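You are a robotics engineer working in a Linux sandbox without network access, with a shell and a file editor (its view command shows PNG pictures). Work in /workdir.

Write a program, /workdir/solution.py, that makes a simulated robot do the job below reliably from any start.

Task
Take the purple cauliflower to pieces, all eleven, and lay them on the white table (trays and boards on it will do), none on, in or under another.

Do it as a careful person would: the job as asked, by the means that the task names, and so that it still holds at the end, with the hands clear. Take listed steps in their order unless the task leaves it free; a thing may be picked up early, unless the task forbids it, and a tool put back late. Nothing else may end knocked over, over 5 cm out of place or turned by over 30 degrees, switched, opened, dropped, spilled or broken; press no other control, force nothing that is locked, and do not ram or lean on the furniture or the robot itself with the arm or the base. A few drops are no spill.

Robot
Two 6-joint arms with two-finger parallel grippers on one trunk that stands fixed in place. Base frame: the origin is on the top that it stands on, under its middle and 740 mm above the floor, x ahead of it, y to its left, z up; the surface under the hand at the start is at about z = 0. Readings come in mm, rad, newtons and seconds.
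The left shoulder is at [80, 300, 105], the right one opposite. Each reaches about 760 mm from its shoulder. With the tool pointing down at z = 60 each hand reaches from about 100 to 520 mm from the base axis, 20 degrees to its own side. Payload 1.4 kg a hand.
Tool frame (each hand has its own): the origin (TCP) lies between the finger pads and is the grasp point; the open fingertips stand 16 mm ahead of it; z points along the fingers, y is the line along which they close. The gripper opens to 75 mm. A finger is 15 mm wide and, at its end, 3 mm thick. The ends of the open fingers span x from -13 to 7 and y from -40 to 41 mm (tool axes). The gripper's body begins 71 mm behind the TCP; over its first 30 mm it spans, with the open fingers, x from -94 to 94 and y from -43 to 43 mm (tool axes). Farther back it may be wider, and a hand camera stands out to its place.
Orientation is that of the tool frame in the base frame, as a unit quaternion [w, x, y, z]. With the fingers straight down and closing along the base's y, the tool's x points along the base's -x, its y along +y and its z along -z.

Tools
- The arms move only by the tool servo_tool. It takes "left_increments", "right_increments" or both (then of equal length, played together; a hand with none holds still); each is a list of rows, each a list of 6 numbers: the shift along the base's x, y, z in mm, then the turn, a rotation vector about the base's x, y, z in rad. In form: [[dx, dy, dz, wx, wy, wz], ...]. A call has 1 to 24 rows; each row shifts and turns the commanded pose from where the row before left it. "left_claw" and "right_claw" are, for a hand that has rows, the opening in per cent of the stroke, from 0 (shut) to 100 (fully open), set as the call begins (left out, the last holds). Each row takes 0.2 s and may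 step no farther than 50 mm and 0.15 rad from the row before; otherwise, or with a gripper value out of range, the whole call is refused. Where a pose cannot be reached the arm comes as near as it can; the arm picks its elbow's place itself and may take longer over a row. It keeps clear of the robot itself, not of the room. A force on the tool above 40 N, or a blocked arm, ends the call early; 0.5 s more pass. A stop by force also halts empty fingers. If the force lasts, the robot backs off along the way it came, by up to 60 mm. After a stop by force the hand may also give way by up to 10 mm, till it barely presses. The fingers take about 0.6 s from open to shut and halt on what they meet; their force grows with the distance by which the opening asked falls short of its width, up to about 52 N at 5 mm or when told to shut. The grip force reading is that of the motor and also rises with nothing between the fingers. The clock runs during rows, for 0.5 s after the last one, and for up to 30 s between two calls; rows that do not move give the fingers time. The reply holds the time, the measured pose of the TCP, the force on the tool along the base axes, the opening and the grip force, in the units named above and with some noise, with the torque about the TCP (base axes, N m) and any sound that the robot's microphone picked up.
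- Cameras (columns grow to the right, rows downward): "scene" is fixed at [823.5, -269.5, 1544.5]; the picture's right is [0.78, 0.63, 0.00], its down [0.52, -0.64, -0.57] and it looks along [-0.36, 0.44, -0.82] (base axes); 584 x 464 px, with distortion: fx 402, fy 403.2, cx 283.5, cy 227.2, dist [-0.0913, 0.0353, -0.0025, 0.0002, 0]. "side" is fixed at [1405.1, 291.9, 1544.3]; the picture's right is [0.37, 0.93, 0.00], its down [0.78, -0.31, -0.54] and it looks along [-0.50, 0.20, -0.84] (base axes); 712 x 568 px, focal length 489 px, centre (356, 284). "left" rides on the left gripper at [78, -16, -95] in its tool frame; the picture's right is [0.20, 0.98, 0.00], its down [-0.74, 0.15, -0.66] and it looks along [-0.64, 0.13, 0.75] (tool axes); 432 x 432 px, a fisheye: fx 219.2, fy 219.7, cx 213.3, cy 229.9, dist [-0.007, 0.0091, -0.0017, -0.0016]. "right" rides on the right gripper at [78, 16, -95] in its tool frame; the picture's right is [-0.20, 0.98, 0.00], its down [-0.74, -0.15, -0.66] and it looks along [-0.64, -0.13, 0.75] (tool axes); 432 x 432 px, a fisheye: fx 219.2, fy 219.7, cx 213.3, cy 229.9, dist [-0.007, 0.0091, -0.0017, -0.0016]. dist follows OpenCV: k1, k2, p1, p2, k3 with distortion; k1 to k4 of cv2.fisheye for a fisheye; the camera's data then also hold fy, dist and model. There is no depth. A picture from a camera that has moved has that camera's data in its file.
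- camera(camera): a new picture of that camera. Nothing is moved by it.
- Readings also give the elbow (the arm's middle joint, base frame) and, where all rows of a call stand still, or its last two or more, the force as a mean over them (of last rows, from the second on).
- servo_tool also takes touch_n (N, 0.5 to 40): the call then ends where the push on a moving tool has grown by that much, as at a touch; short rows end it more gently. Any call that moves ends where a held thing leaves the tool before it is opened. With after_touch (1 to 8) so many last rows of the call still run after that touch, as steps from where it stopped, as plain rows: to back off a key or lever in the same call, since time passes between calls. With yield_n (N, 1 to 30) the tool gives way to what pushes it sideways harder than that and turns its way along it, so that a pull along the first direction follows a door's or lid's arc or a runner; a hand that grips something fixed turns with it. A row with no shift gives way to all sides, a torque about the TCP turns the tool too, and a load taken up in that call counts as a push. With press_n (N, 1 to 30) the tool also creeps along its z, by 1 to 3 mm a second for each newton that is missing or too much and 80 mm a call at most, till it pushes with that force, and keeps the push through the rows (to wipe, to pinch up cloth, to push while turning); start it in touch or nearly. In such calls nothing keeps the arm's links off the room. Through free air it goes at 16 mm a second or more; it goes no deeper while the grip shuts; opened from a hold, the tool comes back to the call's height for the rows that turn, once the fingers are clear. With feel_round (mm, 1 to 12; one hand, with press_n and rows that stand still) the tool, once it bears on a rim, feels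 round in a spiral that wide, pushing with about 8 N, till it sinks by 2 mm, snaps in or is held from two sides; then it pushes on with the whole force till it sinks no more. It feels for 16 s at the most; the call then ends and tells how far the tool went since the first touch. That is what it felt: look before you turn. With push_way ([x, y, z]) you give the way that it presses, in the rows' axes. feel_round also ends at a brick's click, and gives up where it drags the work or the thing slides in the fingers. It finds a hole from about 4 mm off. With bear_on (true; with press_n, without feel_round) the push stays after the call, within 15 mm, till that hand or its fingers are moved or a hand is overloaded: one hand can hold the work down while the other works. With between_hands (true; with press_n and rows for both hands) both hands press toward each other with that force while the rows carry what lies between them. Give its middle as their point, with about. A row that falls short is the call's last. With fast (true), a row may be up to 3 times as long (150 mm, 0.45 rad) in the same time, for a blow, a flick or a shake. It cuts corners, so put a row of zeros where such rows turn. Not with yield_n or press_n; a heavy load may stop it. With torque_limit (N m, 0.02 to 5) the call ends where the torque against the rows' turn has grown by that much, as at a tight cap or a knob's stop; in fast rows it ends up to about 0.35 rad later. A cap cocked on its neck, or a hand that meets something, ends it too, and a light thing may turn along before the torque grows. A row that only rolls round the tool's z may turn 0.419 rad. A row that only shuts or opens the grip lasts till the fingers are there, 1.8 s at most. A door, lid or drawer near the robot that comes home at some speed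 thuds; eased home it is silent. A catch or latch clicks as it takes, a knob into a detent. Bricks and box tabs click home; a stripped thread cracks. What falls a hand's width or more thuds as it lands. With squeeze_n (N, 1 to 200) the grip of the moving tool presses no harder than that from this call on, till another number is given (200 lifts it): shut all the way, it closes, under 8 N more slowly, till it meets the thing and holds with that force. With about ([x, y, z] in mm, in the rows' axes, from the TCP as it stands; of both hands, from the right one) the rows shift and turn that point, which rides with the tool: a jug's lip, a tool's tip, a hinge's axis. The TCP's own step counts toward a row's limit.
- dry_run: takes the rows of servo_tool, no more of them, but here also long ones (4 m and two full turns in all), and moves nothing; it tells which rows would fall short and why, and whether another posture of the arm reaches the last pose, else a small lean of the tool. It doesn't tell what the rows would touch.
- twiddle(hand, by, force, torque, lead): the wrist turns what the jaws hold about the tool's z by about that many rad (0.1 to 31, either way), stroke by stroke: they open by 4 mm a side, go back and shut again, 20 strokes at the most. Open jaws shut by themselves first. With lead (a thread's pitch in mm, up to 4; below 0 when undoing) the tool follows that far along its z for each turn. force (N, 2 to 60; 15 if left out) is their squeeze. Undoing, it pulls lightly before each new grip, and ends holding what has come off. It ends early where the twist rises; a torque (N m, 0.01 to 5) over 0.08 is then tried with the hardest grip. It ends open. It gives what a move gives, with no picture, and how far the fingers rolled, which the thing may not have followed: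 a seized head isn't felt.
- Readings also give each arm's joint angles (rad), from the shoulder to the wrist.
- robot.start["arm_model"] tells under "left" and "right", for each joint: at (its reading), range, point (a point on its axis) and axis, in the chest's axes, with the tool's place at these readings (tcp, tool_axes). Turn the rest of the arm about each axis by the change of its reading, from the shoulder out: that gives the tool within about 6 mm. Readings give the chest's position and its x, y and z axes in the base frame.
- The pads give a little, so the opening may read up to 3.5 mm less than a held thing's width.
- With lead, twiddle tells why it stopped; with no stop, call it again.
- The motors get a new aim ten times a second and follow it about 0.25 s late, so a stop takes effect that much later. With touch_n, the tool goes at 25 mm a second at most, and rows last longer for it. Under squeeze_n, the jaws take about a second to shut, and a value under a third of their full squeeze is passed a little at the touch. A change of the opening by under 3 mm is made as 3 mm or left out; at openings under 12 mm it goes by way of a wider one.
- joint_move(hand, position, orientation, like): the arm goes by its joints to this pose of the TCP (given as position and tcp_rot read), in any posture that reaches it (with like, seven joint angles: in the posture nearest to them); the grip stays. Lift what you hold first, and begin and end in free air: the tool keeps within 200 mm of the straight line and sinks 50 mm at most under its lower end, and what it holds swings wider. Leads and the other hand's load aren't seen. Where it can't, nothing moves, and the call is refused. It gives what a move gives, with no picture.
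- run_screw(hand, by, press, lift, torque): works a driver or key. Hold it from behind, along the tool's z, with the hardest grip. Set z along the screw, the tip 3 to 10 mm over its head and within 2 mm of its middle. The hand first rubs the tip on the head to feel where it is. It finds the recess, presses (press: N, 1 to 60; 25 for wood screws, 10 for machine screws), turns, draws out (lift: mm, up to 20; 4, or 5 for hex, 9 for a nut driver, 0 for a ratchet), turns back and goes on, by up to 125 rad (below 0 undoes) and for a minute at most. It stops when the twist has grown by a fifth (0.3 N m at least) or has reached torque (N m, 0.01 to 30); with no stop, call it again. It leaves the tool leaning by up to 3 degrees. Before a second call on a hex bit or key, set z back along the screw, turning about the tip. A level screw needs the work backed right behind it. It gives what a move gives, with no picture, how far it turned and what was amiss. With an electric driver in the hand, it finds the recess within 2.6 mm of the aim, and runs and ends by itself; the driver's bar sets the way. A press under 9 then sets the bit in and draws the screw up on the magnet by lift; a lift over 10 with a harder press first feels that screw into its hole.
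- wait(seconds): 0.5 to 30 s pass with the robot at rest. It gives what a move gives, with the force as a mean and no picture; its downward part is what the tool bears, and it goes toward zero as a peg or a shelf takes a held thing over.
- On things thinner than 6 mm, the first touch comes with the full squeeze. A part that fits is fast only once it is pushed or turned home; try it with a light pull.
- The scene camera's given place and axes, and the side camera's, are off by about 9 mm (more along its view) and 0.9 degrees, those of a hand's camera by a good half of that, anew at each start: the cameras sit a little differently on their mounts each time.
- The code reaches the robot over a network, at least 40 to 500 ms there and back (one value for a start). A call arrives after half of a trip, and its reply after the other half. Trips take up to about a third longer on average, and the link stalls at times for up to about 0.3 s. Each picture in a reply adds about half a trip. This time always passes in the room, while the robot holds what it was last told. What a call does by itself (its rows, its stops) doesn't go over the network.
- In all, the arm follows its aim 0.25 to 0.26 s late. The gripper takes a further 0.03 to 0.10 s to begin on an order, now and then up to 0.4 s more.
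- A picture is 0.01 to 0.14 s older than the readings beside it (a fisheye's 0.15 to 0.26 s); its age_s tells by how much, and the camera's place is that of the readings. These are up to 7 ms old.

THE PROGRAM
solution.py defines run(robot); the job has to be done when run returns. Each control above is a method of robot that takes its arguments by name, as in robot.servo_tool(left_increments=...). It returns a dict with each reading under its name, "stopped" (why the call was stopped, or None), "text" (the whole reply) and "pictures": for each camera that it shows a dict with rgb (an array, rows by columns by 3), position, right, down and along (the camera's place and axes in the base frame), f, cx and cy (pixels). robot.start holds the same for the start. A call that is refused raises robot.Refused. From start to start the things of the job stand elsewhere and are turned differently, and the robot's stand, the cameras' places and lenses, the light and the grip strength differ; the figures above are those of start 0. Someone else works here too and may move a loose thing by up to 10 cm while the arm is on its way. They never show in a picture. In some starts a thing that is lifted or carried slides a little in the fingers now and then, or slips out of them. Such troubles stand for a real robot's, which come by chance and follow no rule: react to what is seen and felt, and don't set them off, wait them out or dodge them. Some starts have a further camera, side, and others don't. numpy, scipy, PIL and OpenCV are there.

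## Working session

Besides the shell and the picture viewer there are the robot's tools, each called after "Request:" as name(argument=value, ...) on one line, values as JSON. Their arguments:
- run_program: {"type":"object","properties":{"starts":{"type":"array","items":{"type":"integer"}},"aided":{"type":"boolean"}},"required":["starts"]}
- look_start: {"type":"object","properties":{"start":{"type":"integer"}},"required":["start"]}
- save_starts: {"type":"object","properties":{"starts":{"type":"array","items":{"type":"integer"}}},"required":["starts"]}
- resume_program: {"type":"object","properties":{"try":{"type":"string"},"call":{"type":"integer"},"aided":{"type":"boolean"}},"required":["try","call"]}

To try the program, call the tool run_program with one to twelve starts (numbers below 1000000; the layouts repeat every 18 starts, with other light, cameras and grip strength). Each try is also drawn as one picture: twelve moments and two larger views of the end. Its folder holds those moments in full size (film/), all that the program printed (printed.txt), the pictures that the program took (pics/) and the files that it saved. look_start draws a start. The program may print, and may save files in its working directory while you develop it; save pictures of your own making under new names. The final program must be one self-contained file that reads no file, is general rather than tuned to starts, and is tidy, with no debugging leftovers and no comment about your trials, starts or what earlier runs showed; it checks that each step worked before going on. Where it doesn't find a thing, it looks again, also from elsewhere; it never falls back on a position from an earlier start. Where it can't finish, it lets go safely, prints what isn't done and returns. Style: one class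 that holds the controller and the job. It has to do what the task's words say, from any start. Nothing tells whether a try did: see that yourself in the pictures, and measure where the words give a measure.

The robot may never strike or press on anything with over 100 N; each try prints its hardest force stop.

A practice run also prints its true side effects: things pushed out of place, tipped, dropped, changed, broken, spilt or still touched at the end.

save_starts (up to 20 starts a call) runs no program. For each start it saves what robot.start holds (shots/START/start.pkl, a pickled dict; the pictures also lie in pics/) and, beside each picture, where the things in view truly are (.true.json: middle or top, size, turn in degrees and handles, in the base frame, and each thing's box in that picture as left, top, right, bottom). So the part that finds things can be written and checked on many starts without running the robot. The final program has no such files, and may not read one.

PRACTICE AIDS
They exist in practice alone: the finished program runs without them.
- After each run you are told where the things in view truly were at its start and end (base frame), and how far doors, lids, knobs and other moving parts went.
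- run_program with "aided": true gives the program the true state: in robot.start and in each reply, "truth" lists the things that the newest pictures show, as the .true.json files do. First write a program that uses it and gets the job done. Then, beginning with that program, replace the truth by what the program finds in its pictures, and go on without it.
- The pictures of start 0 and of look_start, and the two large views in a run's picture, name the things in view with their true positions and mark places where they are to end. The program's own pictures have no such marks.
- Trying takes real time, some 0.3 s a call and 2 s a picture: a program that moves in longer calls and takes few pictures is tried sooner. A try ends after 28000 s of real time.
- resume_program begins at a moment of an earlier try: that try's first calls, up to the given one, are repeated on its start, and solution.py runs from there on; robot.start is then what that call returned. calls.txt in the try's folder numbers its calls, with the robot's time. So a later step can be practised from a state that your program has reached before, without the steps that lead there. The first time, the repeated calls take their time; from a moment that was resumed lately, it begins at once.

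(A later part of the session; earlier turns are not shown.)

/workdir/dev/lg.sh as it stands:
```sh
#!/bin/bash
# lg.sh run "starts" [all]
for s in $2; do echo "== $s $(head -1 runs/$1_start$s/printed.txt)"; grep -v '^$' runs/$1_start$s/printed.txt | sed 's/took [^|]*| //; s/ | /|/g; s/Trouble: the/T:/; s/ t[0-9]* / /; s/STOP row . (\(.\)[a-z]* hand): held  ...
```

```bash
cd /workdir && W=300 bash dev/lg.sh 136 "60 61 62 63 64 65" all | grep -v "INSPECT|[hH][oO][lL][dD] [^|]*|st1 [^|]*|0\...|$" | awk '/does not come off/ && /FHJK: /{n++; if(n>2) next} /^==/{n=0} {print}'
```

```text
== 60 key d6587
key d6587
@0 ABCDEFGHIJK: new 208,33|id l 208,33,30 True 0.70 190,5,13 yaw104 up 0.00,0.01,1.00|cal 1,0,-1,-1,1,-1 2,-1,-1,0,1,-2 mount 3:-7,2,4 2:4,-2,-4|
@8 ABCDEFGHIJK: Dl f0.4 s1 c0|24,-35,70/21,-1,78 g32|<pop>|w10 23,-30,62 g34|l0.51 -3,5,-36 1° |lay 361,142|
@36 ABCEFGHIJK: Gr f0.4 s-1 c1|-14,-15,69/11,-15,75 g22|g21|r0.43 2,-1,1 3° |
@58 ABCEFGHIJK: r0.46 2,-5,-5 1° |st1 367,-10,106 up1.0|Kl f0.0 s1|17,-17,-2/17,-17,39 g38|g37|hold 0.65 0,-3,0 -2,-1,0° g37.1|
@84 ABCEFGHIJK: hold 0.65 0,-2,0 -2,-1,0° g37.1|st5 423,31,198 up0.2|Gr f0.0 s1|-16,-16,64/10,-16,70 g23|g20|<pop>|+F23 (21:18) g20,37|lay 461,-252|
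@123 ABCEFHIJK: hold 0.63 -1,-2,0 -3,-3,-1° g36.7|st6 342,68,117 up0.4|Br f0.0 s-1|70,-15,38/48,-17,62 g30|<pop>|w12 54,-6,26 g30|g27|+F8 (0:2) g27,37|lay 347,-257|
@154 ACEFHIJK: hold 0.72 -2,-2,0 -4,-5,-1° g36.7|st9 389,9,148 up0.5|Ir f0.0 s1|-34,-26,17/1,-25,34 g36|g28|LEFTr|LEFTr|+F17 (14:8) g0,36|T: floret slipped out of the fingers
@193 ACEFHIJK: hold 0.65 -2,-1,1 -5,-3,-4° g36.3|st8 412,8,182 up0.4|Ir f0.0 s1|-33,-22,16/1,-21,32 g34|g23|LEFTr|+F19 (17:13) g0,36|T: floret slipped out of the fingers
@232 ACEFHIJK: hold 0.69 -3,-1,1 -5,-4,-5° g35.9|st8 378,59,191 up0.5|Ir f0.4 s-1|-35,-22,17/-3,-21,32 g32|g30|SECURE|l0.64 2,6,-2 13° |hold 0.66 1,-3,-2 0,1,1° g37.1|<pop>|+F19 (17:16) g19,37|lay 573,-228|
@277 ACEFHJK: hold 0.61 2,-3,-3 -3,1,2° g36.7|st6 308,75,106 up0.2|Ar f0.0 s1|57,-11,1/57,-12,30 g26|g25|<pop>|+F21 (19:19) g25,36|new 350,-209|lay 421,-154|
@311 CEFHJK: hold 0.80 3,-1,-3 -7,1,-2° g36.3|st12 297,9,184 up-0.0|Cr f1.6 s-1|49,-25,2/49,-25,38 g33|g30|LEFTr|<pop, thud>|+F21 (19:21) g0,36|T: floret slipped out of the fingers
@343 CEFHJK: INSPECT|l0.75 -10,-2,3 16° |HOLD 0.75 -3,1,-4 -11,-15,-5° g35.9|st1 312,7,84 up0.9|CENSUS EFHJK|0.61|
@348 EFHJK: hold 0.72 -3,1,-4 -10,-15,-5° g35.9|st5 237,17,213 up0.8|Er f0.0 s-1|43,-39,34/15,-30,51 g32|g30|<pop>|+F24 (21:20) g30,36|lay 511,-87|
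@382 FHJK: hold 0.67 -3,2,-3 -11,-14,-4° g35.9|st8 256,31,253 up0.9|Fr f0.7 s-1|26,-44,4/26,-44,36 g29|g28|-(26:25) g34,33|T: floret does not come off
@416 FHJK: INSPECT|HOLD 0.75 -3,3,-9 -26,-15,-2° g33.1|st1 297,11,83 up1.0|
CRASH .py", line 3914, in _ureduce
    r = func(a, **kwargs)
    result = _quantile(arr,
                       quantiles=q,
    ...<2 lines>...
                       out=out,
                       weights=wgt)
    slices_having_nans = np.isnan(arr[-1, ...])
                                  ~~~^^^^^^^^^
IndexError: index -1 is out of bounds for axis 0 with size 0
END @423 cpu71 FHJK
== 61 key d5939
key d5939
@0 ABCDEFGHIJK: new 203,56|id l 203,56,30 True 0.70 150,46,11 yaw82 up -0.00,-0.01,1.00|cal 0,0,0,2,-1,1 -1,1,1,2,1,0 mount 3:3,9,2 2:-1,4,7|
@8 ABCDEFGHIJK: Dl f0.4 s1 c0|22,-36,70/19,-2,77 g32|w10 21,-32,64 g33|<pop>|w12 20,-31,62 g34|l0.49 -4,7,-38 1° |lay 351,156|
@40 ABCEFGHIJK: Gr f0.0 s-1 c0|-12,-12,67/13,-12,74 g23|g20|r0.47 -1,-1,2 1° |
@64 ABCEFGHIJK: r0.48 3,-6,-5 5° |st1 359,-2,99 up1.0|Kl f0.0 s1|l0.76 5,-5,4 2° |T: fingers met nothing
@89 ABCEFGHIJK: r0.42 4,-6,3 9° |st1 376,-8,99 up1.0|Kl f0.0 s1|18,-16,0/18,-16,41 g38|g37|hold 0.72 0,-3,0 0,0,0° g36.7|
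@123 ABCEFGHIJK: hold 0.76 -1,-2,0 -2,0,0° g36.4|st6 453,20,199 up0.2|Gr f0.4 s1|-14,-20,63/13,-20,70 g26|g22|<pop>|+F21 (19:17) g22,36|lay 411,-248|
@161 ABCEFHIJK: hold 0.59 -3,-2,0 -3,-1,-1° g36.1|st6 334,58,123 up0.4|Br f0.0 s-1|67,-18,44/47,-20,66 g27|w12 64,-19,43 g27|w12 66,-20,45 g23|w12 61,-27,51 g0|T: grip is too shallow
@196 ABCEFHIJK: hold 0.70 -5,-2,0 -3,-9,-3° g36.1|st6 301,76,117 up0.4|Br f0.4 s-1|68,-10,40/46,-12,66 g30|<pop>|w12 51,-14,32 g30|g27|+F10 (8:8) wig g27,36|lay 534,-259|
@227 ACEFHIJK: hold 0.79 -6,-1,-1 -3,-13,-4° g36.1|st6 413,34,152 up0.5|Ir f0.0 s1|-33,-26,14/2,-25,31 g36|g30|-(14:5) g0,36|T: floret slipped out of the fingers
@263 ACEFHIJK: hold 0.76 -6,-1,-1 -4,-14,-4° g35.8|st7 401,18,152 up0.5|Ir f0.0 s1|-35,-21,17/-2,-21,32 g33|g23|<pop>|+F21 (19:16) g20,36|new 486,-231|lay 303,-235|
@301 ACEFHJK: hold 0.73 -7,0,-1 -4,-15,-6° g35.8|st6 345,20,108 up0.3|Ar f0.0 s1|57,-9,2/57,-10,32 g27|g25|SECURE|hold 0.74 3,-2,-1 -2,1,1° g37.2|<pop>|+F21 (19:20) g25,37|lay 425,-144|
@346 CEFHJK: hold 0.79 5,-2,-3 -1,4,-2° g36.7|st11 380,-1,102 up0.3|Cr f5.1 s1|48,-24,1/48,-24,39 g35|g30|<pop, pop>|+F25 (23:25) g31,36|new 250,-202|lay 294,-124|
@383 EFHJK: INSPECT|hold 0.66 3,-1,-4 -6,-5,-4° g36.4|st1 338,10,80 up0.9|CENSUS FHJK|0.63|
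@390 FHJK: hold 0.76 1,0,-2 -6,-6,-3° g36.4|st8 217,10,298 up0.9|Fr f0.7 s-1|25,-43,4/25,-43,36 g29|g27|-(26:27) g27,36|T: floret does not come off
@433 FHJK: hold 0.68 2,1,-3 -10,-9,-3° g36.1|st8 229,22,284 up0.8|Fr f0.7 s-1|STOP row 3 (right hand): force on tool passed its limit at 43 N (readings are from after stop)|r0.58 3,-4,-7 1° |STOP row 6 (right hand): force on tool passed its limit at 42 N (readings are from after stop)|T: fingers met
@457 FHJK: INSPECT|l0.76 3,4,-5 10° |hold 0.76 4,-3,0 -1,-2,-2° g36.4|T: arm did not arrive
@465 FHJK: hold 0.76 3,-1,1 -4,-3,-1° g36.1|st8 205,34,315 up0.9|Fr f0.7 s-1|26,-43,4/25,-43,36 g29|g29|-(26:27) g29,36|T: floret does not come off
@548 FHJK: 
END @548 cpu91 FHJK
== 62 key d2877
key d2877
@0 ABCDEFGHIJK: new 222,-114|id l 222,-114,30 True 0.63 194,-150,13 yaw94 up 0.01,0.01,1.00|cal 2,0,-1,-2,0,-1 1,0,0,0,1,-1 mount 3:6,-4,2 2:-3,-2,4|
@8 ABCDEFGHIJK: TURN|Dl f1.8 s1 c1|24,-36,72/21,-2,79 g32|<pop>|<snap>|l0.61 13,-4,1 9° |yaw161|
@29 ABCDEFGHIJK: TURN|Dl f0.0 s1 c1|25,-33,78/22,0,85 g31|LEFTl|l0.78 16,4,1 1° |yaw-159|
@50 ABCDEFGHIJK: Dr f0.4 s1 c1|22,-36,69/19,-2,76 g32|w10 15,-34,63 g36|w12 5,-30,61 g36|w12 -6,-25,59 g36|w13 -20,-20,58 g35|<pop>|w14 -24,-10,49 g33|r0.63 -20,2,-31 4° |new 370,-48|lay 390,-258|
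@84 ABCEFGHIJK: Gl f1.8 s1 c2|-15,-17,67/12,-17,74 g25|g22|l0.32 3,20,2 8° |
@105 ABCEFGHIJK: st1 290,4,112 up1.0|Kr f0.0 s-1|16,-16,0/16,-16,40 g37|g36|hold 0.78 0,3,1 1,0,-1° g35.8|
@129 ABCEFGHIJK: hold 0.80 0,2,0 0,1,-1° g35.8|st5 283,-79,175 up0.3|Gl f0.0 s1|-12,-21,69/12,-21,75 g21|T: grip is too shallow
@161 ABCEFGHIJK: hold 0.81 1,2,0 1,1,-2° g35.5|st6 288,-72,188 up0.4|Gl f0.0 s1|-10,-15,73/9,-15,78 g16|T: grip is too shallow
@194 ABCEFGHIJK: hold 0.81 1,1,0 1,1,-3° g35.4|st6 426,-50,132 up0.3|Gl f0.0 s1|-15,-20,60/13,-20,67 g25|g23|SECURE|r0.34!|r0.34!|r0.56 2,-12,23 17° |HOLD 0.56 2,-14,-21 14,-9,5° g0.0|r0.42!|r0.38!|r0.24!|HOLD 0.24 7,6,-3 2,0,1° g0.0|T: hold on the core is not sound
@243 ABCEFGHIJK: l0.19!|l0.70 9,-31,18 46° |st1 440,20,60 up0.9|Kr f0.0 s-1|Trouble: a pose is out of reach
@248 ABCEFGHIJK: st1 381,0,116 up0.9|Kr f0.0 s-1|15,-16,0/15,-16,40 g37|g36|hold 0.77 -1,2,2 1,0,-1° g35.5|
@280 ABCEFGHIJK: hold 0.68 0,2,1 -1,0,-3° g35.4|st8 286,-72,198 up0.5|Gl f0.0 s1|-15,-22,61/13,-23,69 g27|g23|<pop>|+F21 (19:17) g23,35|lay 449,258|
@315 ABCEFHIJK: hold 0.66 0,1,2 1,1,-4° g35.3|st6 384,-84,198 up0.4|Bl f0.0 s-1|69,-12,35/46,-15,59 g30|w12 63,-10,31 g30|<pop>|w12 51,9,26 g30|g27|+F8 (0:2) g27,35|lay 556,256|
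@348 ACEFHIJK: hold 0.79 -1,0,4 4,-4,-4° g35.2|st10 188,-22,195 up0.8|Il f0.4 s1|-33,-18,20/-2,-18,35 g31|g23|<pop>|+F19 (17:16) g22,35|lay 338,242|
@379 ACEFHJK: hold 0.58 0,-1,3 6,-2,-5° g35.2|st6 347,12,177 up0.7|Al f0.0 s-1|57,-10,2/57,-10,31 g26|g25|SECURE|hold 0.52 2,0,-4 3,2,-1° g36.3|<pop>|+F19 (17:17) g25,35|new 422,213|lay 497,155|
@422 CEFHJK: hold 0.51 1,0,-1 0,0,-4° g34.9|st8 277,-16,323 up0.7|Cl f1.6 s-1|46,-26,5/47,-26,42 g34|g30|<pop, pop, thud>|+F23 (21:21) g30,35|new 353,183|lay 252,149|
@459 EFHJK: INSPECT|hold 0.57 2,0,-1 -5,-1,-5° g34.6|st1 450,3,84 up0.9|CENSUS FHJK|0.62|
@466 FHJK: hold 0.85 3,-1,-4 3,3,-6° g34.5|st8 351,13,151 up0.2|Fl f0.5 s-1|24,-44,1/24,-43,35 g32|g28|LEFTl|<pop, pop, thud, thud>|+F27 (25:26) g0,31|T: floret slipped out of the fingers
@500 FHJK: INSPECT|r0.57 -4,-2,7 12° |HOLD 0.57 4,-5,-10 11,1,-16° g30.7|st1 421,6,84 up0.9|CENSUS JK|0.52|
@505 JK: r0.78 4,3,3 11° |HOLD 0.78 0,-5,-9 22,5,-16° g30.6|st8 462,-25,168 up-0.1|Jl f0.7 s-1|-14,-37,7/-13,-37,45 g35|g33|SECURE|hold 0.88 2,1,-4 1,1,-1° g35.9|<pop>|+F21 (19:19) g33,35|lay 399,90|
@552 K: 
@553 K: new 492,-65|lay 539,-259|
END @561 cpu114 K
== 63 key d5670
key d5670
@0 ABCDEFGHIJK: new 203,-110|id l 203,-110,30 True 0.70 150,-65,11 yaw96 up -0.02,0.01,1.00|cal 1,0,1,4,2,-2 1,0,1,3,0,-1 mount 2:4,-4,3 2:-1,0,-3|
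@8 ABCDEFGHIJK: Dl f0.4 s1 c0|22,-36,73/20,-2,81 g32|w10 22,-31,66 g35|w12 15,-26,64 g35|w12 7,-21,63 g35|w13 -4,-16,62 g35|w14 -16,-14,61 g35|<pop>|w16 -17,-6,54 g34|l0.53 -6,8,-40 1° |lay 468,255|
@48 ABCEFGHIJK: Gr f0.4 s-1 c0|-14,-13,68/10,-13,74 g22|g20|r0.43 4,-2,-4 4° |
@70 ABCEFGHIJK: r0.41!|r0.22 1,1,1 8° |st1 373,7,110 up0.9|Kl f0.0 s1|17,-17,-2/17,-17,38 g37|g36|hold 0.75 0,-3,0 -1,0,0° g36.5|
@97 ABCEFGHIJK: hold 0.75 0,-2,0 -1,0,0° g36.3|st5 204,23,212 up0.7|Gr f0.0 s1|-18,-18,65/9,-18,71 g24|g20|<pop>|+F21 (19:17) g20,36|lay 492,-245|
@134 ABCEFHIJK: hold 0.65 0,-2,0 -2,0,-1° g35.9|st6 335,75,125 up0.4|Br f0.0 s-1|70,-13,40/48,-15,65 g30|w12 58,-10,33 g30|<pop>|w12 44,6,28 g29|g26|+F8 (0:1) g26,36|lay 389,-215|
@165 ACEFHIJK: hold 0.84 -1,-2,1 -3,0,-1° g35.9|st9 222,-7,192 up0.6|Ir f0.4 s1|-35,-27,16/-2,-25,31 g33|g29|LEFTr|+F23 (21:15) g0,36|T: floret slipped out of the fingers
@203 ACEFHIJK: hold 0.63 0,0,0 -7,4,-1° g35.5|st10 447,22,130 up0.5|Ir f0.0 s1|-34,-19,20/-4,-18,35 g30|g24|<pop>|+F21 (19:17) g21,35|lay 457,-132|
@239 ACEFHJK: hold 0.83 0,0,-1 -8,4,-1° g35.3|st5 316,36,114 up0.3|Ar f0.0 s1|56,-10,2/56,-10,31 g26|g25|SECURE|HOLD 0.78 6,-2,1 0,1,0° g36.5|hold 0.74 -2,-2,-1 0,0,-1° g36.9|<pop>|+F19 (17:17) g25,36|lay 294,-253|
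@293 CEFHJK: hold 0.88 1,-2,-3 -1,1,-4° g35.7|st11 342,44,104 up0.3|Cr f5.0 s1|47,-27,2/47,-27,37 g32|g30|<pop>|+F21 (19:20) g29,35|new 453,-275|lay 334,-121|
@328 EFHJK: l0.92 -12,-2,2 20° |hold 0.92 -5,0,-6 -5,-18,-9° g35.1|T: arm did not arrive
@340 EFHJK: HOLD 0.64 -8,0,-3 -6,-19,-5° g35.1|st5 226,3,223 up0.8|Er f0.4 s-1|44,-41,32/14,-30,49 g33|g29|SECURE|hold 0.61 -2,-1,-2 -2,2,-2° g35.3|<pop>|+F17 (14:15) g29,35|lay 543,-170|
@381 FHJK: hold 0.69 -2,0,-1 -5,2,-2° g35.1|st12 205,16,334 up0.8|Fr f0.7 s-1|25,-44,3/25,-44,35 g29|g27|-(26:24) g28,35|T: floret does not come off
@425 FHJK: hold 0.59 -2,0,-2 -7,1,-4° g34.6|st10 204,20,298 up0.9|Fr f0.7 s-1|25,-43,4/25,-43,36 g29|g27|-(26:25) g28,35|T: floret does not come off
@605 FHJK: hold 0.64 -2,2,-2 -14,0,-4° g33.6|st11 296,89,181 up0.5|Fr f1.9 s-1|22,-48,3/22,-47,36 g30|g29|SECURE|LEFTr|<thud>|l0.27!|l0.50 15,7,11 12° |l0.62 11,2,22 18° |HOLD 0.62 8,26,-3 -8,-16,8° g0.0|T: hold on the core is not sound
@647 FHJK: 
END @647 cpu95 FHJK
== 64 key d612
key d612
@0 ABCDEFGHIJK: new 211,8|id l 211,8,30 True 0.68 171,-5,12 yaw93 up -0.00,-0.00,1.00|cal 1,0,0,1,0,0 1,0,0,1,0,0 mount 3:-3,3,2 2:8,4,-6|
@8 ABCDEFGHIJK: Dl f0.4 s1 c0|26,-35,69/23,0,76 g32|w10 26,-27,61 g32|<pop>|w12 24,-16,56 g33|l0.46 -8,10,-33 5° |lay 283,180|
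@38 ABCEFGHIJK: Gr f0.4 s-1 c0|-15,-19,72/13,-18,79 g26|g23|r0.42 3,-1,2 6° |
@59 ABCEFGHIJK: r0.52 0,-6,-3 4° |st1 376,-27,102 up1.0|Kl f0.0 s1|19,-16,-3/19,-16,38 g38|g37|hold 0.70 1,-2,0 -1,0,0° g36.9|
@83 ABCEFGHIJK: hold 0.74 0,-1,0 -2,-1,0° g36.9|st5 430,56,200 up0.2|Gr f0.0 s1|-16,-20,60/14,-20,68 g27|g24|<pop>|+F23 (21:16) g24,37|lay 458,-253|
@122 ABCEFHIJK: hold 0.64 -1,-2,0 -3,-2,-1° g36.9|st6 335,73,120 up0.4|Br f0.0 s-1|69,-15,40/47,-17,65 g30|w12 61,-12,34 g30|<pop>|w12 44,4,27 g29|g26|+F8 (0:1) g26,36|lay 360,-216|
@155 ACEFHIJK: hold 0.78 -1,-1,0 -4,-2,-1° g36.5|st9 383,5,153 up0.5|Ir f0.0 s1|-34,-28,14/2,-27,32 g38|g32|<pop>|+F21 (19:16) g17,36|lay 543,-191|
@190 ACEFHJK: hold 0.77 0,-1,0 -4,1,-2° g36.5|st5 300,33,109 up0.2|Ar f0.0 s1|56,-14,-3/56,-14,34 g35|g26|SECURE|hold 0.62 1,-2,-1 3,1,-2° g38.8|<pop>|+F19 (17:17) g25,37|lay 447,-144|
@234 CEFHJK: hold 0.83 3,-2,-3 0,1,-4° g37.2|st11 326,55,107 up0.3|Cr f5.0 s1|49,-23,3/48,-23,37 g32|g30|<pop>|+F21 (19:20) g29,37|lay 357,-97|
@269 EFHJK: l0.84 -14,-2,4 23° |HOLD 0.84 -4,1,-5 -6,-21,-8° g36.9|st5 237,42,204 up0.6|Er f0.0 s-1|44,-40,32/13,-29,51 g35|g30|SECURE|HOLD 0.52 5,-2,-3 -1,2,0° g36.9|hold 0.52 -3,-1,1 -2,0,0° g36.1|<pop>|+F19 (17:18) g30,36|lay 270,-165|
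@323 FHJK: hold 0.52 -3,0,1 -5,0,0° g35.7|st8 219,9,322 up0.8|Fr f0.7 s-1|25,-43,4/25,-43,37 g30|g28|-(26:27) g29,35|T: floret does not come off
@365 FHJK: hold 0.64 -3,1,-2 -8,0,-2° g35.3|st9 228,4,309 up0.8|Fr f0.7 s-1|24,-44,-2/24,-43,38 g37|g36|-(26:26) g35,35|T: floret does not come off
@453 FHJK: INSPECT|l0.84 0,0,13 24° |HOLD 0.84 1,4,-9 -25,2,-4° g33.8|st1 296,-1,77 up1.0|0.74|
@507 FHJK: INSPECT|l0.87 -5,0,13 27° |HOLD 0.87 -3,4,-8 -26,-6,-2° g33.1|st1 398,-3,84 up0.9|0.67|
@513 FHJK: HOLD 0.75 -3,5,-8 -26,-6,-2° g33.1|st9 378,42,148 up0.6|Fr f1.9 s-1|21,-47,1/21,-46,33 g29|g27|SECURE|hold 0.86 -4,-1,-1 0,2,-1° g35.7|LEFTr|<pop, pop, thud>|+F26 (27:29) g0,33|T: floret slipped out of the fingers
@561 FHJK: INSPECT|l0.84 -1,0,11 21° |HOLD 0.84 -6,3,-8 -22,2,0° g33.1|st1 350,10,86 up0.9|CENSUS JK|0.64|
@566 JK: HOLD 0.68 -5,3,-7 -22,2,0° g33.1|st5 413,10,172 up0.2|Jr f0.1 s-1|-19,-34,6/-19,-34,44 g35|g33|SECURE|HOLD 0.54 -3,3,-4 -13,1,0° g34.2|HOLD 0.52 -1,1,-7 -12,1,2° g35.3|LEFTr|-(26:15) g8,33|T: floret does not come off
@622 JK: INSPECT|l0.52 0,0,6 14° |HOLD 0.52 -3,3,-11 -26,1,6° g32.7|st1 467,0,83 up1.0|0.63|
@628 JK: HOLD 0.71 -5,2,-8 -27,0,7° g32.7|st5 350,32,138 up0.1|Jr f0.1 s-1|-13,-37,5/-14,-37,44 g36|g33|SECURE|HOLD 0.56 0,0,-17 -18,0,3° g34.6|HOLD 0.55 1,0,-17 -17,0,4° g34.6|LEFTl|pull False F8 (0:1) g33,0|T: core slipped out of the fingers
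@676 JK: st3 578,9,134 up0.4|Kl f0.0 s1|l0.61 7,-4,2 3° |14,-19,-3/14,-19,38 g37|g36|HOLD 0.53 6,0,-3 -5,2,-1° g36.5|SECURE|HOLD 0.57 11,-1,-6 -3,2,-1° g36.9|l0.62 -6,-2,-1 8° |HOLD 0.62 -15,-2,5 0,-8,3° g33.8|
@730 JK: l0.58 2,5,3 9° |HOLD 0.58 -10,1,9 -4,1,-2° g33.1|st8 516,0,278 up0.8|Jr f0.1 s-1|-12,-37,5/-12,-37,44 g35|g33|SECURE|HOLD 0.62 2,-1,-4 -1,0,0° g37.2|HOLD 0.65 5,-1,-1 -1,1,0° g36.9|<pop>|+F19 (17:20) g33,37|lay 259,-41|
@794 K: 
@796 K: lay 403,259|
END @805 cpu123 K
== 65 key d2660
key d2660
@0 ABCDEFGHIJK: new 213,67|id l 213,67,30 True 0.64 164,62,12 yaw74 up -0.00,0.00,1.00|cal -1,1,0,0,1,1 0,0,0,-1,0,1 mount 2:2,2,-1 2:2,2,-3|
@8 ABCDEFGHIJK: Dl f0.4 s1 c2|24,-35,71/21,-2,78 g31|w10 23,-32,66 g34|w12 14,-30,65 g35|w12 6,-28,65 g35|w13 -2,-24,64 g35|<pop>|w14 -5,-16,57 g34|l0.53 -4,6,-37 2° |lay 302,226|
@45 ABCEFGHIJK: Gr f0.0 s1 c0|-12,-14,68/11,-14,74 g21|g20|r0.64 6,4,0 0° |
@64 ABCEFGHIJK: st1 297,0,101 up1.0|Kl f0.0 s1|17,-16,-1/17,-16,40 g38|g37|hold 0.77 0,-2,0 0,0,0° g37.0|
@89 ABCEFGHIJK: hold 0.72 0,-2,1 -2,1,0° g36.7|st5 429,0,199 up0.3|Gr f0.0 s1|-16,-17,63/10,-17,69 g23|g20|<pop>|+F21 (19:17) g21,36|lay 454,-241|
@126 ABCEFHIJK: hold 0.51 -2,-1,2 -3,1,0° g36.4|st6 340,68,110 up0.4|Br f0.0 s-1|67,-16,37/45,-18,60 g29|w12 63,-15,34 g30|<pop>|w12 47,-2,27 g30|g27|+F8 (0:1) g27,36|lay 349,-257|
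@159 ACEFHIJK: hold 0.77 -1,-1,1 -4,2,-1° g36.1|st9 376,0,162 up0.5|Ir f0.0 s1|-36,-27,16/-2,-27,32 g34|g27|<pop>|+F23 (21:19) g18,36|lay 569,-210|
@196 ACEFHJK: hold 0.68 0,-2,0 -3,2,-2° g36.1|st5 300,77,113 up0.2|Ar f0.0 s1|56,-8,2/56,-8,32 g27|g25|SECURE|hold 0.71 1,-2,-3 1,1,-1° g38.4|<pop>|+F19 (17:17) g25,38|new 501,-176|lay 397,-151|
@241 CEFHJK: hold 0.82 3,-3,-4 1,1,-3° g37.5|st11 358,47,101 up0.2|Cr f5.1 s1|50,-23,2/50,-23,40 g35|g30|<pop>|+F21 (19:21) g30,37|lay 295,-153|
@276 EFHJK: l0.36!|HOLD 0.36 3,-3,-4 1,1,-3° g36.7|st6 217,64,227 up0.9|Er f0.0 s-1|44,-38,33/14,-28,51 g32|g30|SECURE|l0.71 -10,1,4 11° |hold 0.70 -1,-1,1 -2,1,0° g36.4|<pop>|+F17 (14:16) g30,36|lay 388,-39|
@318 FHJK: hold 0.75 -1,-1,1 -2,2,-1° g35.8|st10 221,19,335 up0.9|Fr f0.7 s-1|24,-45,4/24,-45,37 g30|g28|-(26:27) g29,35|T: floret does not come off
@363 FHJK: hold 0.68 -1,1,0 -8,1,-2° g35.0|st8 193,0,278 up0.9|Fr f0.7 s-1|26,-43,4/26,-43,37 g30|g27|<pop>|+F27 (25:26) g24,35|lay 506,-75|
@401 HJK: hold 0.73 -3,1,0 -9,-4,-4° g35.0|st6 317,38,237 up0.8|Hr f0.0 s-1|1,-44,5/0,-45,49 g41|g38|<pop>|+F21 (19:20) g39,35|lay 257,-233|
@435 JK: hold 0.59 -3,1,0 -12,-4,-2° g34.7|st6 492,7,193 up0.4|Jr f0.1 s-1|-17,-36,6/-17,-36,43 g33|g32|<pop>|+F21 (19:20) g32,35|new 433,-88 335,-209|lay 214,-87|
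@476 K: 
@478 K: new 445,-15|lay 432,256|
END @486 cpu68 K
```

```bash
cd /workdir && sed -n 1,25p dev/src_v3/grips.py; cat dev/t36.py; W=250 bash dev/lg.sh 134 "44 46 49 53" all | grep -E "^@[0-9]+ (ACEFHJK|ACEFHK|ACEFK|ACFK|ACK|AK)"
```

```text
# ---------------------------------------------------------------- grips, in the head's frame

# A floret comes off along z, so they are taken from the top down. For each: where the tip of the finger on its lower
# side goes, the way that the fingers point, the way to the other finger, the opening to come with, the force with
# which that tip is worked into a seam, and the least opening of a grip that goes deep enough to hold.
GRIPS = dict(
    D=([26, -43, 70], [-0.15, 0.2, -0.96], [-0.12, 1, 0], 49, 10, 12),
    G=([-23, -15, 68], [0.24, 0.25, -0.94], [0.96, 0, 0.25], 39, 12, 19),
    B=([75, -13, 36], [-0.72, 0.23, -0.66], [-0.68, -0.05, 0.73], 50, 12, 22),
    I=([-36, -21, 19], [0.42, 0.25, -0.88], [0.9, 0.03, 0.43], 42, 5, 19),
    J=([-23, -34, -10], [0.8, 0.6, 0], Z, 62, 0, 25),
    H=([-7, -43, -9], [0.6, 0.8, 0], Z, 68, 0, 25),
    E=([-5, -54, 39], [-0.36, 0.68, -0.64], [0.78, 0.59, 0.19], 58, 0, 12),
    F=([19.5, -47, -10], [0.02, 1, 0], Z, 58, 0, 22),
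    C=([43, -35, -10], [-0.52, 0.85, 0], Z, 58, 0, 22),
    A=([56.5, -12, -10], [-0.97, 0.24, 0], Z, 52, 0, 19))
TAPER = 0.35  # rad from a tool's z to the middle line of its fingers


def both_rolls(middle, axes, lean=0.0, **rest):
    """The two grips that have their fingertips on either side of a point; side tells which finger is the lower one."""
    rolls = axes @ rot(-lean * Y), axes @ FLIP[:3, :3] @ rot(-lean * Y)
    return [SimpleNamespace(pose=pose(middle - R @ TIP, R), side=side, **rest) for side, R in zip((-1, 1), rolls)]
exec(open('dev/mock.py').read().split("if __name__")[0])
g=Mock(Robot(1));parts=FLORETS+'K'
for n in GRIPS:
    if n in sys.argv[1]:
        gs=grips_on(n,parts);o=[]
        for x in gs:
            cam=apply(back(x.pose,45),g.nominal['right'][:3,3]);m=np.isin(SHAPE.owner,list(parts));area=(dot(unit(cam-SHAPE.cells[m]),SHAPE.normals[m]).clip(0)*3.4).sum()
            P=apply(x.pose,finger_points(32,4));d=min([(distance_to(SHAPE.bodies[k],P).min(),k) for k in parts if k not in (n,'K')]+[(99,'-')])
            o.append('%+d f%.1f %s%.0f K%.0f v%d'%(x.side,x.fault,d[1],d[0],distance_to(SHAPE.bodies['K'],P).min(),area))
        print(n,' | '.join(o))
    parts=parts.replace(n,'')
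@229 ACEFHJK: hold 0.49 2,3,-2 -5,2,0° g36.7|st8 377,-11,173 up-0.0|Jl f0.4 s-1|-23,-34,5/-23,-34,36 g29|g25|<pop, thud>|+F23 (21:23) g12,36|new 430,202|lay 517,162|
@265 ACEFHK: r0.77 6,4,5 13° |hold 0.77 -2,0,0 8,-1,-2° g36.5|st8 399,-28,173 up0.0|Hl f0.4 s-1|-7,-44,1/-7,-45,47 g43|g38|<pop>|+F21 (19:21) g38,36|lay 419,92|
@298 ACEFK: hold 0.67 -2,-1,1 9,-1,-4° g36.4|st6 269,-26,213 up0.7|El f0.0 s1|4,-45,42/35,-22,49 g37|g30|<pop>|+F21 (19:20) g30,36|lay 308,139|
@332 ACFK: hold 0.42 -2,-2,-1 9,0,-5° g36.3|st6 352,-31,224 up0.8|Fl f0.0 s1|18,-47,2/18,-47,38 g33|g30|<pop>|+F23 (21:22) g30,36|new 351,-190|lay 475,15|
@369 ACK: hold 0.51 -2,-2,-2 11,1,-7° g35.8|st6 444,-46,224 up0.5|Cl f0.4 s1|42,-34,3/42,-34,41 g35|g31|<pop>|+F21 (19:20) g31,36|new 66,30|lay 209,101|
@403 AK: hold 0.48 -2,-2,-3 11,2,-8° g35.8|st6 319,-39,170 up0.7|Al f0.0 s-1|l0.00!|T: head is not where it was
@413 AK: r0.40!|HOLD 0.40 -2,-2,-3 11,2,-8° g35.8|st7 352,2,183 up0.7|Al f0.4 s-1|l0.00!|T: head is not where it was
@424 AK: hold 0.47 -1,-2,-3 11,2,-9° g35.8|st7 289,-1,217 up0.6|Al f0.0 s-1|l0.00!|T: head is not where it was
@435 AK: hold 0.44 -1,-2,-4 12,2,-10° g35.7|st8 362,3,178 up0.8|Al f1.8 s-1|l0.38!|l0.00!|56,-17,3/56,-17,36 g30|g27|<pop>|+F21 (19:18) g26,36|lay 161,-76|
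@189 ACEFHJK: hold 0.60 -2,0,-3 -8,0,-1° g36.0|st8 338,31,145 up-0.0|Jr f0.0 s1|-23,-32,0/-24,-32,38 g35|g30|LEFTr|<pop, thud>|+F19 (17:21) g0,36|T: floret slipped out of the fingers
@219 ACEFHJK: hold 0.53 0,1,-2 -9,4,0° g35.8|st9 307,14,153 up0.1|Jr f0.0 s1|T: fingers met nothing
@240 ACEFHJK: hold 0.50 1,1,-3 -10,6,-1° g35.8|st9 286,8,157 up0.0|Jr f0.0 s1|T: fingers met nothing
@262 ACEFHJK: hold 0.51 2,1,-3 -10,6,-1° g35.8|st9 431,131,215 up0.6|Jr f1.0 s-1|-21,-34,4/-21,-34,46 g39|g37|Trouble: a pose is out of reach
@288 ACEFHJK: hold 0.47 2,1,-5 -13,9,-1° g35.4|st8 451,-47,230 up0.6|Jr f1.0 s-1|r0.65 -40,7,5 4° |CENSUS ACEFHK|T: head is not as it was
@297 ACEFHK: HOLD 0.48 1,2,-4 -16,8,1° g35.3|st6 457,26,235 up0.4|Hr f0.0 s-1|-6,-43,3/-6,-43,47 g40|g38|SECURE|l0.41!|HOLD 0.41 0,-2,-1 1,0,0° g37.1|hold 0.45 0,-2,-1 1,-1,-1° g37.0|<pop>|+F19 (17:21) g38,37|lay 507,-137|
@347 ACEFK: hold 0.46 2,-2,-1 -2,1,1° g36.7|st6 244,50,225 up0.9|Er f0.4 s1|4,-49,39/33,-27,46 g34|g30|<pop>|+F21 (19:19) g30,36|lay 378,-146|
@375 ACFK: hold 0.49 0,-2,-1 -3,1,0° g36.5|st7 477,13,295 up0.8|Fr f0.4 s-1|r0.34!|r0.28!|22,-47,2/22,-47,38 g32|g29|<pop>|+F21 (19:21) g29,36|lay 256,-171|
@408 ACK: hold 0.47 2,0,-2 -11,1,2° g36.0|st8 293,-21,318 up0.9|Cr f0.4 s-1|47,-33,4/47,-33,40 g33|g31|<pop>|+F23 (21:21) g31,36|lay 581,-185|
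@443 AK: hold 0.65 1,1,-1 -9,1,0° g35.7|st6 299,81,138 up0.0|Ar f0.0 s1|r0.80 -24,-19,3 3° |r0.55 6,-4,0 0° |56,-13,0/55,-13,27 g24|g22|<pop>|+F21 (19:19) g22,35|new 507,-209|lay 448,-49|
@244 ACEFHJK: hold 0.76 -1,2,-2 -9,-4,-6° g35.6|st8 281,-3,172 up0.1|Jr f0.0 s1|-25,-32,3/-26,-31,35 g29|g30|LEFTr|<pop>|+F21 (19:21) g0,36|T: floret slipped out of the fingers
@275 ACEFHJK: hold 0.51 -2,1,-3 -8,-3,0° g35.6|st8 276,6,157 up0.1|Jr f0.0 s1|T: fingers met nothing
@296 ACEFHJK: hold 0.54 -1,0,-4 -8,-2,-1° g35.6|st9 278,36,164 up0.2|Jr f0.8 s1|T: fingers met nothing
@316 ACEFHJK: hold 0.53 0,1,-4 -9,-2,-1° g35.6|st9 261,14,287 up0.6|Jr f0.6 s1|CENSUS ACEFHK|T: head is not as it was
@326 ACEFHK: hold 0.44 -3,2,-1 -9,-3,-2° g35.6|st7 506,-8,229 up0.5|Hr f0.4 s-1|-8,-42,4/-7,-42,47 g40|g37|<pop>|+F21 (19:21) g37,36|new 479,-287 498,-157|lay 585,-258|
@360 ACEFK: hold 0.47 -1,1,-3 -10,-2,-1° g35.6|st7 449,62,126 up0.3|Er f0.4 s1|6,-46,39/34,-26,46 g32|g30|<pop>|+F14 (8:5) g30,35|new 405,-205|lay 384,-127|
@393 ACFK: hold 0.77 -2,0,-3 -9,-2,-1° g35.3|st6 344,23,247 up0.8|Fr f0.0 s-1|19,-47,5/18,-48,39 g32|g28|<pop>|+F23 (21:21) g28,35|lay 524,-46|
@429 ACK: HOLD 0.47 -1,2,-4 -14,-1,0° g35.0|st7 273,8,242 up0.9|Cr f0.4 s-1|46,-34,4/45,-34,39 g33|g31|SECURE|HOLD 0.66 -4,-1,5 0,0,-1° g35.6|HOLD 0.65 -2,-1,6 0,0,0° g36.0|<pop>|+F25 (14:14) g31,32|lay 277,-147|
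@486 AK: l0.63 2,11,10 27° |HOLD 0.63 6,8,7 -21,16,-8° g32.0|T: arm did not arrive
@490 AK: HOLD 0.78 5,10,8 -22,15,-7° g32.0|st12 287,61,148 up0.1|Ar f0.4 s1|r0.72 -28,-25,16 2° |r0.41!|r0.00!|57,-13,-4/57,-14,22 g23|g21|SECURE|l0.64 -5,3,4 11° |hold 0.71 1,-1,-2 -1,0,1° g38.0|<pop>|+F21 (19:20) g21,37|new 455,-122|lay 212,-51|
@235 ACEFHJK: hold 0.76 -2,1,-2 -6,-8,-6° g36.1|st8 292,24,175 up0.3|Jr f0.6 s1|-23,-34,0/-23,-33,37 g35|g30|LEFTr|<pop, thud>|+F21 (19:21) g0,36|T: floret slipped out of the fingers
@265 ACEFHJK: hold 0.50 -2,1,-1 -7,-7,-6° g36.1|st9 274,46,170 up0.3|Jr f0.6 s1|CENSUS ACEFHK|T: head is not as it was
@274 ACEFHK: hold 0.48 -1,1,-1 -8,-7,-5° g36.1|st8 273,54,172 up0.2|Hr f0.0 s1|-6,-41,2/-6,-42,48 g43|g38|<pop>|+F21 (19:21) g38,36|lay 426,-151|
@306 ACEFK: hold 0.52 0,0,-2 -8,-6,-5° g36.1|st6 238,77,228 up0.9|Er f0.4 s1|5,-50,37/34,-28,44 g34|g33|<pop>|+F14 (8:5) g29,36|new 417,219|lay 500,-69|
@336 ACFK: hold 0.47 -3,1,-1 -9,-6,-5° g35.7|st6 487,54,284 up0.7|Fr f0.0 s-1|r0.80 -25,-24,-1 1° |23,-45,-2/23,-45,23 g22|T: grip is too shallow
@361 ACFK: hold 0.57 -1,1,-1 -9,-6,-5° g35.7|st6 458,22,244 up0.7|Fr f0.0 s-1|19,-47,4/19,-47,37 g31|g29|<pop>|+F21 (19:22) g29,36|new 526,-215 279,-206|lay 316,-133|
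@396 ACK: hold 0.43 0,1,-2 -10,-5,-4° g35.7|st9 285,26,242 up0.9|Cr f1.8 s-1|48,-33,5/48,-34,44 g36|g32|<pop>|+F21 (19:19) g32,36|lay 452,11|
@430 AK: hold 0.54 -1,1,-1 -10,-4,-4° g35.7|st6 334,130,146 up-0.0|Ar f0.0 s1|r0.80 -31,-24,8 2° |r0.61 6,-5,-1 0° |58,-10,-4/57,-10,23 g24|g22|BLOCKEDl|<pop>|+F19 (17:19) g23,35|lay 363,-46|
```

```bash
cd /workdir && cat src/shape.py | sed -n 1,95p; cat src/arm.py | sed -n 95,137p; for r in 133 134; do for d in runs/${r}_start*; do s=${d##*start}; W=200 bash dev/lg.sh $r $s all | grep -E "\|I[lr] " | sed "s/.*|\(I[lr] \)/$s \1/"; done; done
```

```text
# ---------------------------------------------------------------- the cauliflower's shape
# Its frame: x from the stem to the tip along the edge where the two cut faces meet, z up the upright cut face, and the
# florets on the side of -y. Each floret is a cone from the heart, cut off at its root.

HEART = np.array([10.0, 0, 0])
ROOT = 35.5
CORNERS = dict(
    tip=(0, 45), AB=(31, 90), BD=(61.3, 90), DG=(95.2, 90), GI=(112.2, 90), Is=(142, 90),
    AC=(30.7, 0), CF=(63.4, 0), FH=(95.2, 0), HJ=(114.5, 0), Js=(142, 0), IJ=(141, 46.6),
    ABC=(37.5, 45), BCE=(55.5, 44.1), BDE=(65.2, 60.6), CEF=(64.9, 28.8), DEG=(85.9, 59.1), EFH=(84.5, 32.5),
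    EGH=(95.1, 46.5), GHIJ=(111.6, 45.8))
OUTLINES = dict(
    A='tip AB ABC AC', B='AB BD BDE BCE ABC', C='AC CF CEF BCE ABC', D='BD DG DEG BDE', E='BCE BDE DEG EGH EFH CEF',
    F='CF FH EFH CEF', G='DG GI GHIJ EGH DEG', H='FH HJ GHIJ EGH EFH', I='GI Is IJ GHIJ', J='HJ Js IJ GHIJ')
FLORETS = ''.join(OUTLINES)
CORE, STEM = 'K', 'S'  # the stem is the core's free end
# What each part shows on the upright cut face, as corners x, z.
FACE = dict(
    K=[-47, 0, -45, 22, -33, 25, -22, 24, -14, 29, -4, 34, 6, 36, 20, 36.5, 28, 34, 41, 21, 45, 0],
    I=[-33, 25, -33, 45, -30, 63, -27, 67, -19, 67, -16, 60, -15, 52, -10, 44, -6, 38, -4, 34, -14, 29, -22, 24],
    G=[-4, 34, -4, 39, -8, 49, -16, 60, -19, 67, -14, 78, -4, 83, 1.5, 79, 1, 68, 1, 56, 4, 43, 6, 36],
    D=[6, 36, 5, 43, 7, 58, 1, 68, 1.5, 79, 9, 83, 16, 88, 30, 82, 41, 80, 45, 72, 44.5, 62, 34, 55, 28, 38, 28, 34, 20, 36.5],
    B=[28, 34, 28, 38, 41, 51, 44.5, 62, 48, 68, 55, 70, 62, 66, 73, 49, 72, 40, 65, 34.5, 54, 34, 46, 29, 41, 21],
    A=[41, 21, 58, 25, 65, 34.5, 72, 37, 81, 32, 83, 14, 82, 7, 72, 2, 66, 4, 61, 0.5, 45, 0])
HOLE = [-22, 20, -19, 22.5, -14, 20, -8.5, 13, -15, 15.5]  # a dark pit in that face
BOARD = np.array([120.0, 100.0, 12.0])  # half its length, half its width, and its thickness


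def direction(polar, round_x):
    a, b = np.radians(polar), np.radians(round_x)
    return np.stack([np.cos(a), -np.sin(a) * np.cos(b), np.sin(a) * np.sin(b)], -1)


SPHERE = direction(np.degrees(np.arccos(1 - np.arange(0.5, 150) / 75)), np.arange(0.5, 150) * 137.508)


def corner(name):
    return direction(*CORNERS[name])


def convex(points):
    """A convex body by its outermost points in evenly spread directions."""
    points = points[np.unique((points @ SPHERE.T).argmax(0))]
    return SimpleNamespace(points=points, planes=ConvexHull(points).equations, middle=points.mean(0))


def build_shape():
    radius = np.array([[int(row[i:i + 2]) for i in range(0, len(row), 2)] for row in RADIUS.split()], float)
    shade = np.array([[-1 if c == '.' else int(c) for c in row] for row in SHADE.split()])
    rows, columns = np.indices((shade.shape[0] + 1, shade.shape[1] + 1))
    radius = ndimage.map_coordinates(radius, [rows / 2, columns / 2], order=3, mode='nearest')
    ways = direction(columns * 1.5, 90 - rows * 1.5)
    nodes = HEART + ways * radius[..., None]
    smooth = ways * ndimage.gaussian_filter(radius, 1.2)[..., None]
    normals = unit(np.cross(np.gradient(smooth, axis=1), np.gradient(smooth, axis=0)))
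    normals *= np.sign((normals * ways).sum(-1, keepdims=True))
    index = rows * rows.shape[1] + columns
    quads = np.stack([index[:-1, :-1], index[:-1, 1:], index[1:, 1:], index[1:, :-1]], -1).reshape(-1, 4)
    nodes = nodes.reshape(-1, 3)
    cells, normals = nodes[quads].mean(1), unit(normals.reshape(-1, 3)[quads].mean(1))
    depth, axis, roots = [], {}, {}
    for name, outline in OUTLINES.items():
        ring = np.array([corner(c) for c in outline.split()])
        walls = unit(np.cross(ring, np.roll(ring, 1, 0)))
        depth.append((unit(cells - HEART) @ walls.T * np.sign(walls @ ring.mean(0))).min(1))
        axis[name] = unit(np.average(unit(cells - HEART), 0, (depth[-1] > 0) * norm(cells[:, 1:], axis=1)))
        roots[name] = HEART + ring * (ROOT / (ring @ axis[name]))[:, None]
    owner = np.array(list(FLORETS))[np.argmax(depth, 0)]
    bodies = {name: convex(np.vstack([cells[(owner == name) & (np.max(depth, 0) > 0)], roots[name]]))
              for name in FLORETS}
    stem = np.vstack([-46 * X + 23 * direction(np.full(5, 90), np.linspace(0, 90, 5)), -46 * X])
    bodies[CORE] = convex(np.vstack([stem, *roots.values()]))
    purple = shade.ravel() >= 0
    return SimpleNamespace(nodes=nodes, quads=quads[purple], cells=cells[purple], normals=normals[purple],
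                           shade=0.1 * shade.ravel()[purple], owner=owner[purple], axis=axis, bodies=bodies)


SHAPE = build_shape()


def distance_to(body, points):
    """How far points lie outside a convex body; below 0 inside."""
    return (points @ body.planes[:, :3].T + body.planes[:, 3]).max(-1)


def hidden_by(body, points, eye):
    """Which points have the body between them and the eye."""
    at_point = points @ body.planes[:, :3].T + body.planes[:, 3] + 1.0
    at_eye = body.planes[:, :3] @ eye + body.planes[:, 3] + 1.0
    share = at_point / (at_point - at_eye + 1e-9)
    enter = np.where(at_point > at_eye, share, 0).max(1)
    leave = np.where(at_point > at_eye, 1, share).min(1)
    return enter < leave
    """Joint angles for a pose of the tool, sought from the given ones; None if there are none."""
    scale = np.repeat([1.0, 200.0], 3)
    for _ in range(40):
        T, points, axes = forward(arm, angles)
        miss = np.r_[goal[:3, 3] - T[:3, 3], rotvec(goal[:3, :3] @ T[:3, :3].T)] * scale
        if norm(miss) < 0.1:
            return angles
        J = jacobian(T, points, axes) * scale[:, None]
        step = np.linalg.solve(J.T @ J + 25 * np.eye(6), J.T @ miss)
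        angles = np.clip(angles + step * min(1, 0.4 / np.abs(step).max()), arm.limits[0] + margin, arm.limits[1] - margin)
    return None


def strain(arm, angles, point, force):
    """How far the joints' aims must lie ahead for the hand to exert a force at a point (both in the base frame)."""
    _, points, axes = forward(arm, angles)
    return dot(np.cross(axes, point[..., None, :] - points), force[..., None, :]) / STIFFNESS


def finger_points(gap, spacing=12):
    """Points on the two fingers, in the tool's frame."""
    outline = []
    for z in np.r_[np.arange(16, -26, -spacing), -38, -58]:
        edges = np.interp(-z, [-16, -6, 4, 25, 38, 54], [-3, -12, -21, -40, -60, -95]), np.interp(-z, [-16, 18], [7, 11])
        outline += [(x, z) for x in np.linspace(*edges, int((edges[1] - edges[0]) / (spacing * (1.6 - z / 30))) + 2)]
    x, z = np.array(outline).T
    thick = np.interp(-z, [-16, 8, 42, 70], [3, 5, 28, 15])
    points = np.vstack([np.c_[x, side * (1e-3 + share * thick), z] for side in (-1, 1) for share in (0, 1)])
    return points + np.sign(points * Y) * np.asarray(gap)[..., None, None] / 2


def palm_points(camera):
    """Points on the rest of a gripper, with its camera."""
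    ring = np.radians(np.arange(0, 360, 45))
    points = [[(x, y, z) for x in (-90, -55, -22, 10) for y in (-50, 0, 50) for z in (-82, -65)]]
    points += [np.c_[36 * np.cos(ring) - 44.5, 36 * np.sin(ring), np.full(8, z)] for z in (-100, -135, -170, -205)]
    points.append([camera * share + (1 - share) * np.array([10, 0, -110]) for share in (0, 0.35, 0.7)])
    points.append([camera + [2 + x, y, z - 5] for x in (-14, 14) for y in (-14, 14) for z in (-14, 14)])
    return np.vstack(points)


def hand_points(gap, camera):
    return np.vstack([finger_points(gap), palm_points(camera)])
30 Ir f0.0 s1|-35,-22,19/1,-20,36 g37|r0.49 -4,-2,6 1° |LEFTr|+F17 (14:12) g0,37|T: floret slipped out of the fingers
30 Ir f0.0 s1|-35,-24,19/2,-23,37 g38|r0.53 -6,-3,4 1° |LEFTr|+F19 (17:15) g7,36|T: floret slipped out of the fingers
30 Ir f0.0 s1|-28,-16,13/4,-16,27 g32|<pop>|+F23 (21:18) g22,35|lay 510,-119|
31 Ir f0.0 s1|-33,-23,24/-5,-22,35 g27|LEFTr|+F21 (19:18) g3,36|T: floret slipped out of the fingers
31 Ir f0.4 s1|-32,-26,12/4,-25,30 g37|<pop>|+F21 (19:16) g18,36|lay 324,-245|
32 Ir f0.4 s1|-31,-22,20/2,-21,35 g34|<pop>|+F21 (19:19) g20,35|lay 345,-217|
33 Ir f0.0 s1|-31,-20,11/5,-20,29 g37|<pop>|+F19 (17:16) g18,35|lay 578,-251|
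35 Ir f0.0 s1|-33,-19,20/-3,-19,35 g30|<pop>|+F21 (19:16) g22,37|lay 350,-251|
37 Ir f0.0 s1|-32,-19,22/-2,-19,36 g30|<pop>|+F23 (21:19) g22,37|lay 408,-260|
40 Ir f0.0 s1|-32,-17,17/-3,-17,30 g28|<pop>|+F19 (17:15) g23,36|lay 321,-237|
41 Ir f0.0 s1|-36,-22,17/-2,-22,32 g34|<pop>|+F21 (19:18) g21,37|lay 444,-144|
42 Ir f0.0 s1|-31,-25,14/4,-24,31 g36|g30|LEFTr|+F21 (19:17) g0,36|T: floret slipped out of the fingers
42 Ir f0.0 s1|-30,-18,19/1,-18,33 g31|g23|LEFTr|+F23 (21:17) g0,36|T: floret slipped out of the fingers
42 Ir f0.0 s1|-31,-20,18/3,-20,34 g34|g24|SECURE|hold 0.77 0,-2,-2 1,0,0° g35.8|<pop>|+F10 (17:17) wig g21,36|lay 333,-220|
43 Ir f0.0 s1|-34,-21,19/-1,-21,34 g34|g23|<pop>|+F23 (21:18) g21,36|lay 293,-220|
44 Il f0.4 s-1|-38,-21,22/-6,-21,37 g32|g30|<pop>|+F19 (17:13) g18,37|lay 319,246|
45 Ir f0.0 s1|-32,-18,18/0,-18,33 g32|g23|<pop>|+F21 (19:17) g21,36|lay 537,-235|
46 Ir f0.0 s1|-32,-21,15/3,-20,32 g36|g30|<pop>|+F21 (19:14) g18,36|lay 333,-249|
47 Ir f0.0 s1|-31,-24,14/2,-24,30 g34|g30|<pop>|+F19 (17:15) g19,34|lay 357,-231|
48 Il f0.4 s1|-31,-18,20/-5,-19,32 g26|g23|SECURE|r0.57 -1,1,8 9° |hold 0.65 4,0,1 1,0,-1° g36.4|<pop>|+F21 (19:18) g21,36|new 3
49 Ir f0.0 s1|-34,-24,18/1,-24,36 g36|g25|<pop>|+F21 (19:17) g19,36|lay 543,-155|
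50 Ir f0.4 s-1|CENSUS ACEFHJK|T: head is not as it was
51 Ir f0.0 s1|-34,-24,15/1,-23,31 g36|g31|LEFTr|pull False F17 (14:10) g0,35|T: floret slipped out of the fingers
51 Ir f0.0 s1|-34,-26,15/2,-26,33 g37|g32|+F17 (14:10) g8,35|T: floret slipped out of the fingers
51 Ir f0.4 s-1|-37,-21,18/-5,-20,35 g33|g31|SECURE|hold 0.69 0,-2,2 2,1,2° g36.5|<pop>|+F17 (14:13) g19,36|lay 353,-245|
52 Ir f0.0 s1|r0.52 3,-3,5 1° |-36,-22,20/-4,-22,35 g33|g24|<pop>|+F19 (17:15) g22,36|lay 377,-259|
53 Ir f0.0 s1|-33,-22,17/0,-22,33 g33|g24|<pop>|+F21 (19:17) g21,36|lay 327,-242|
```

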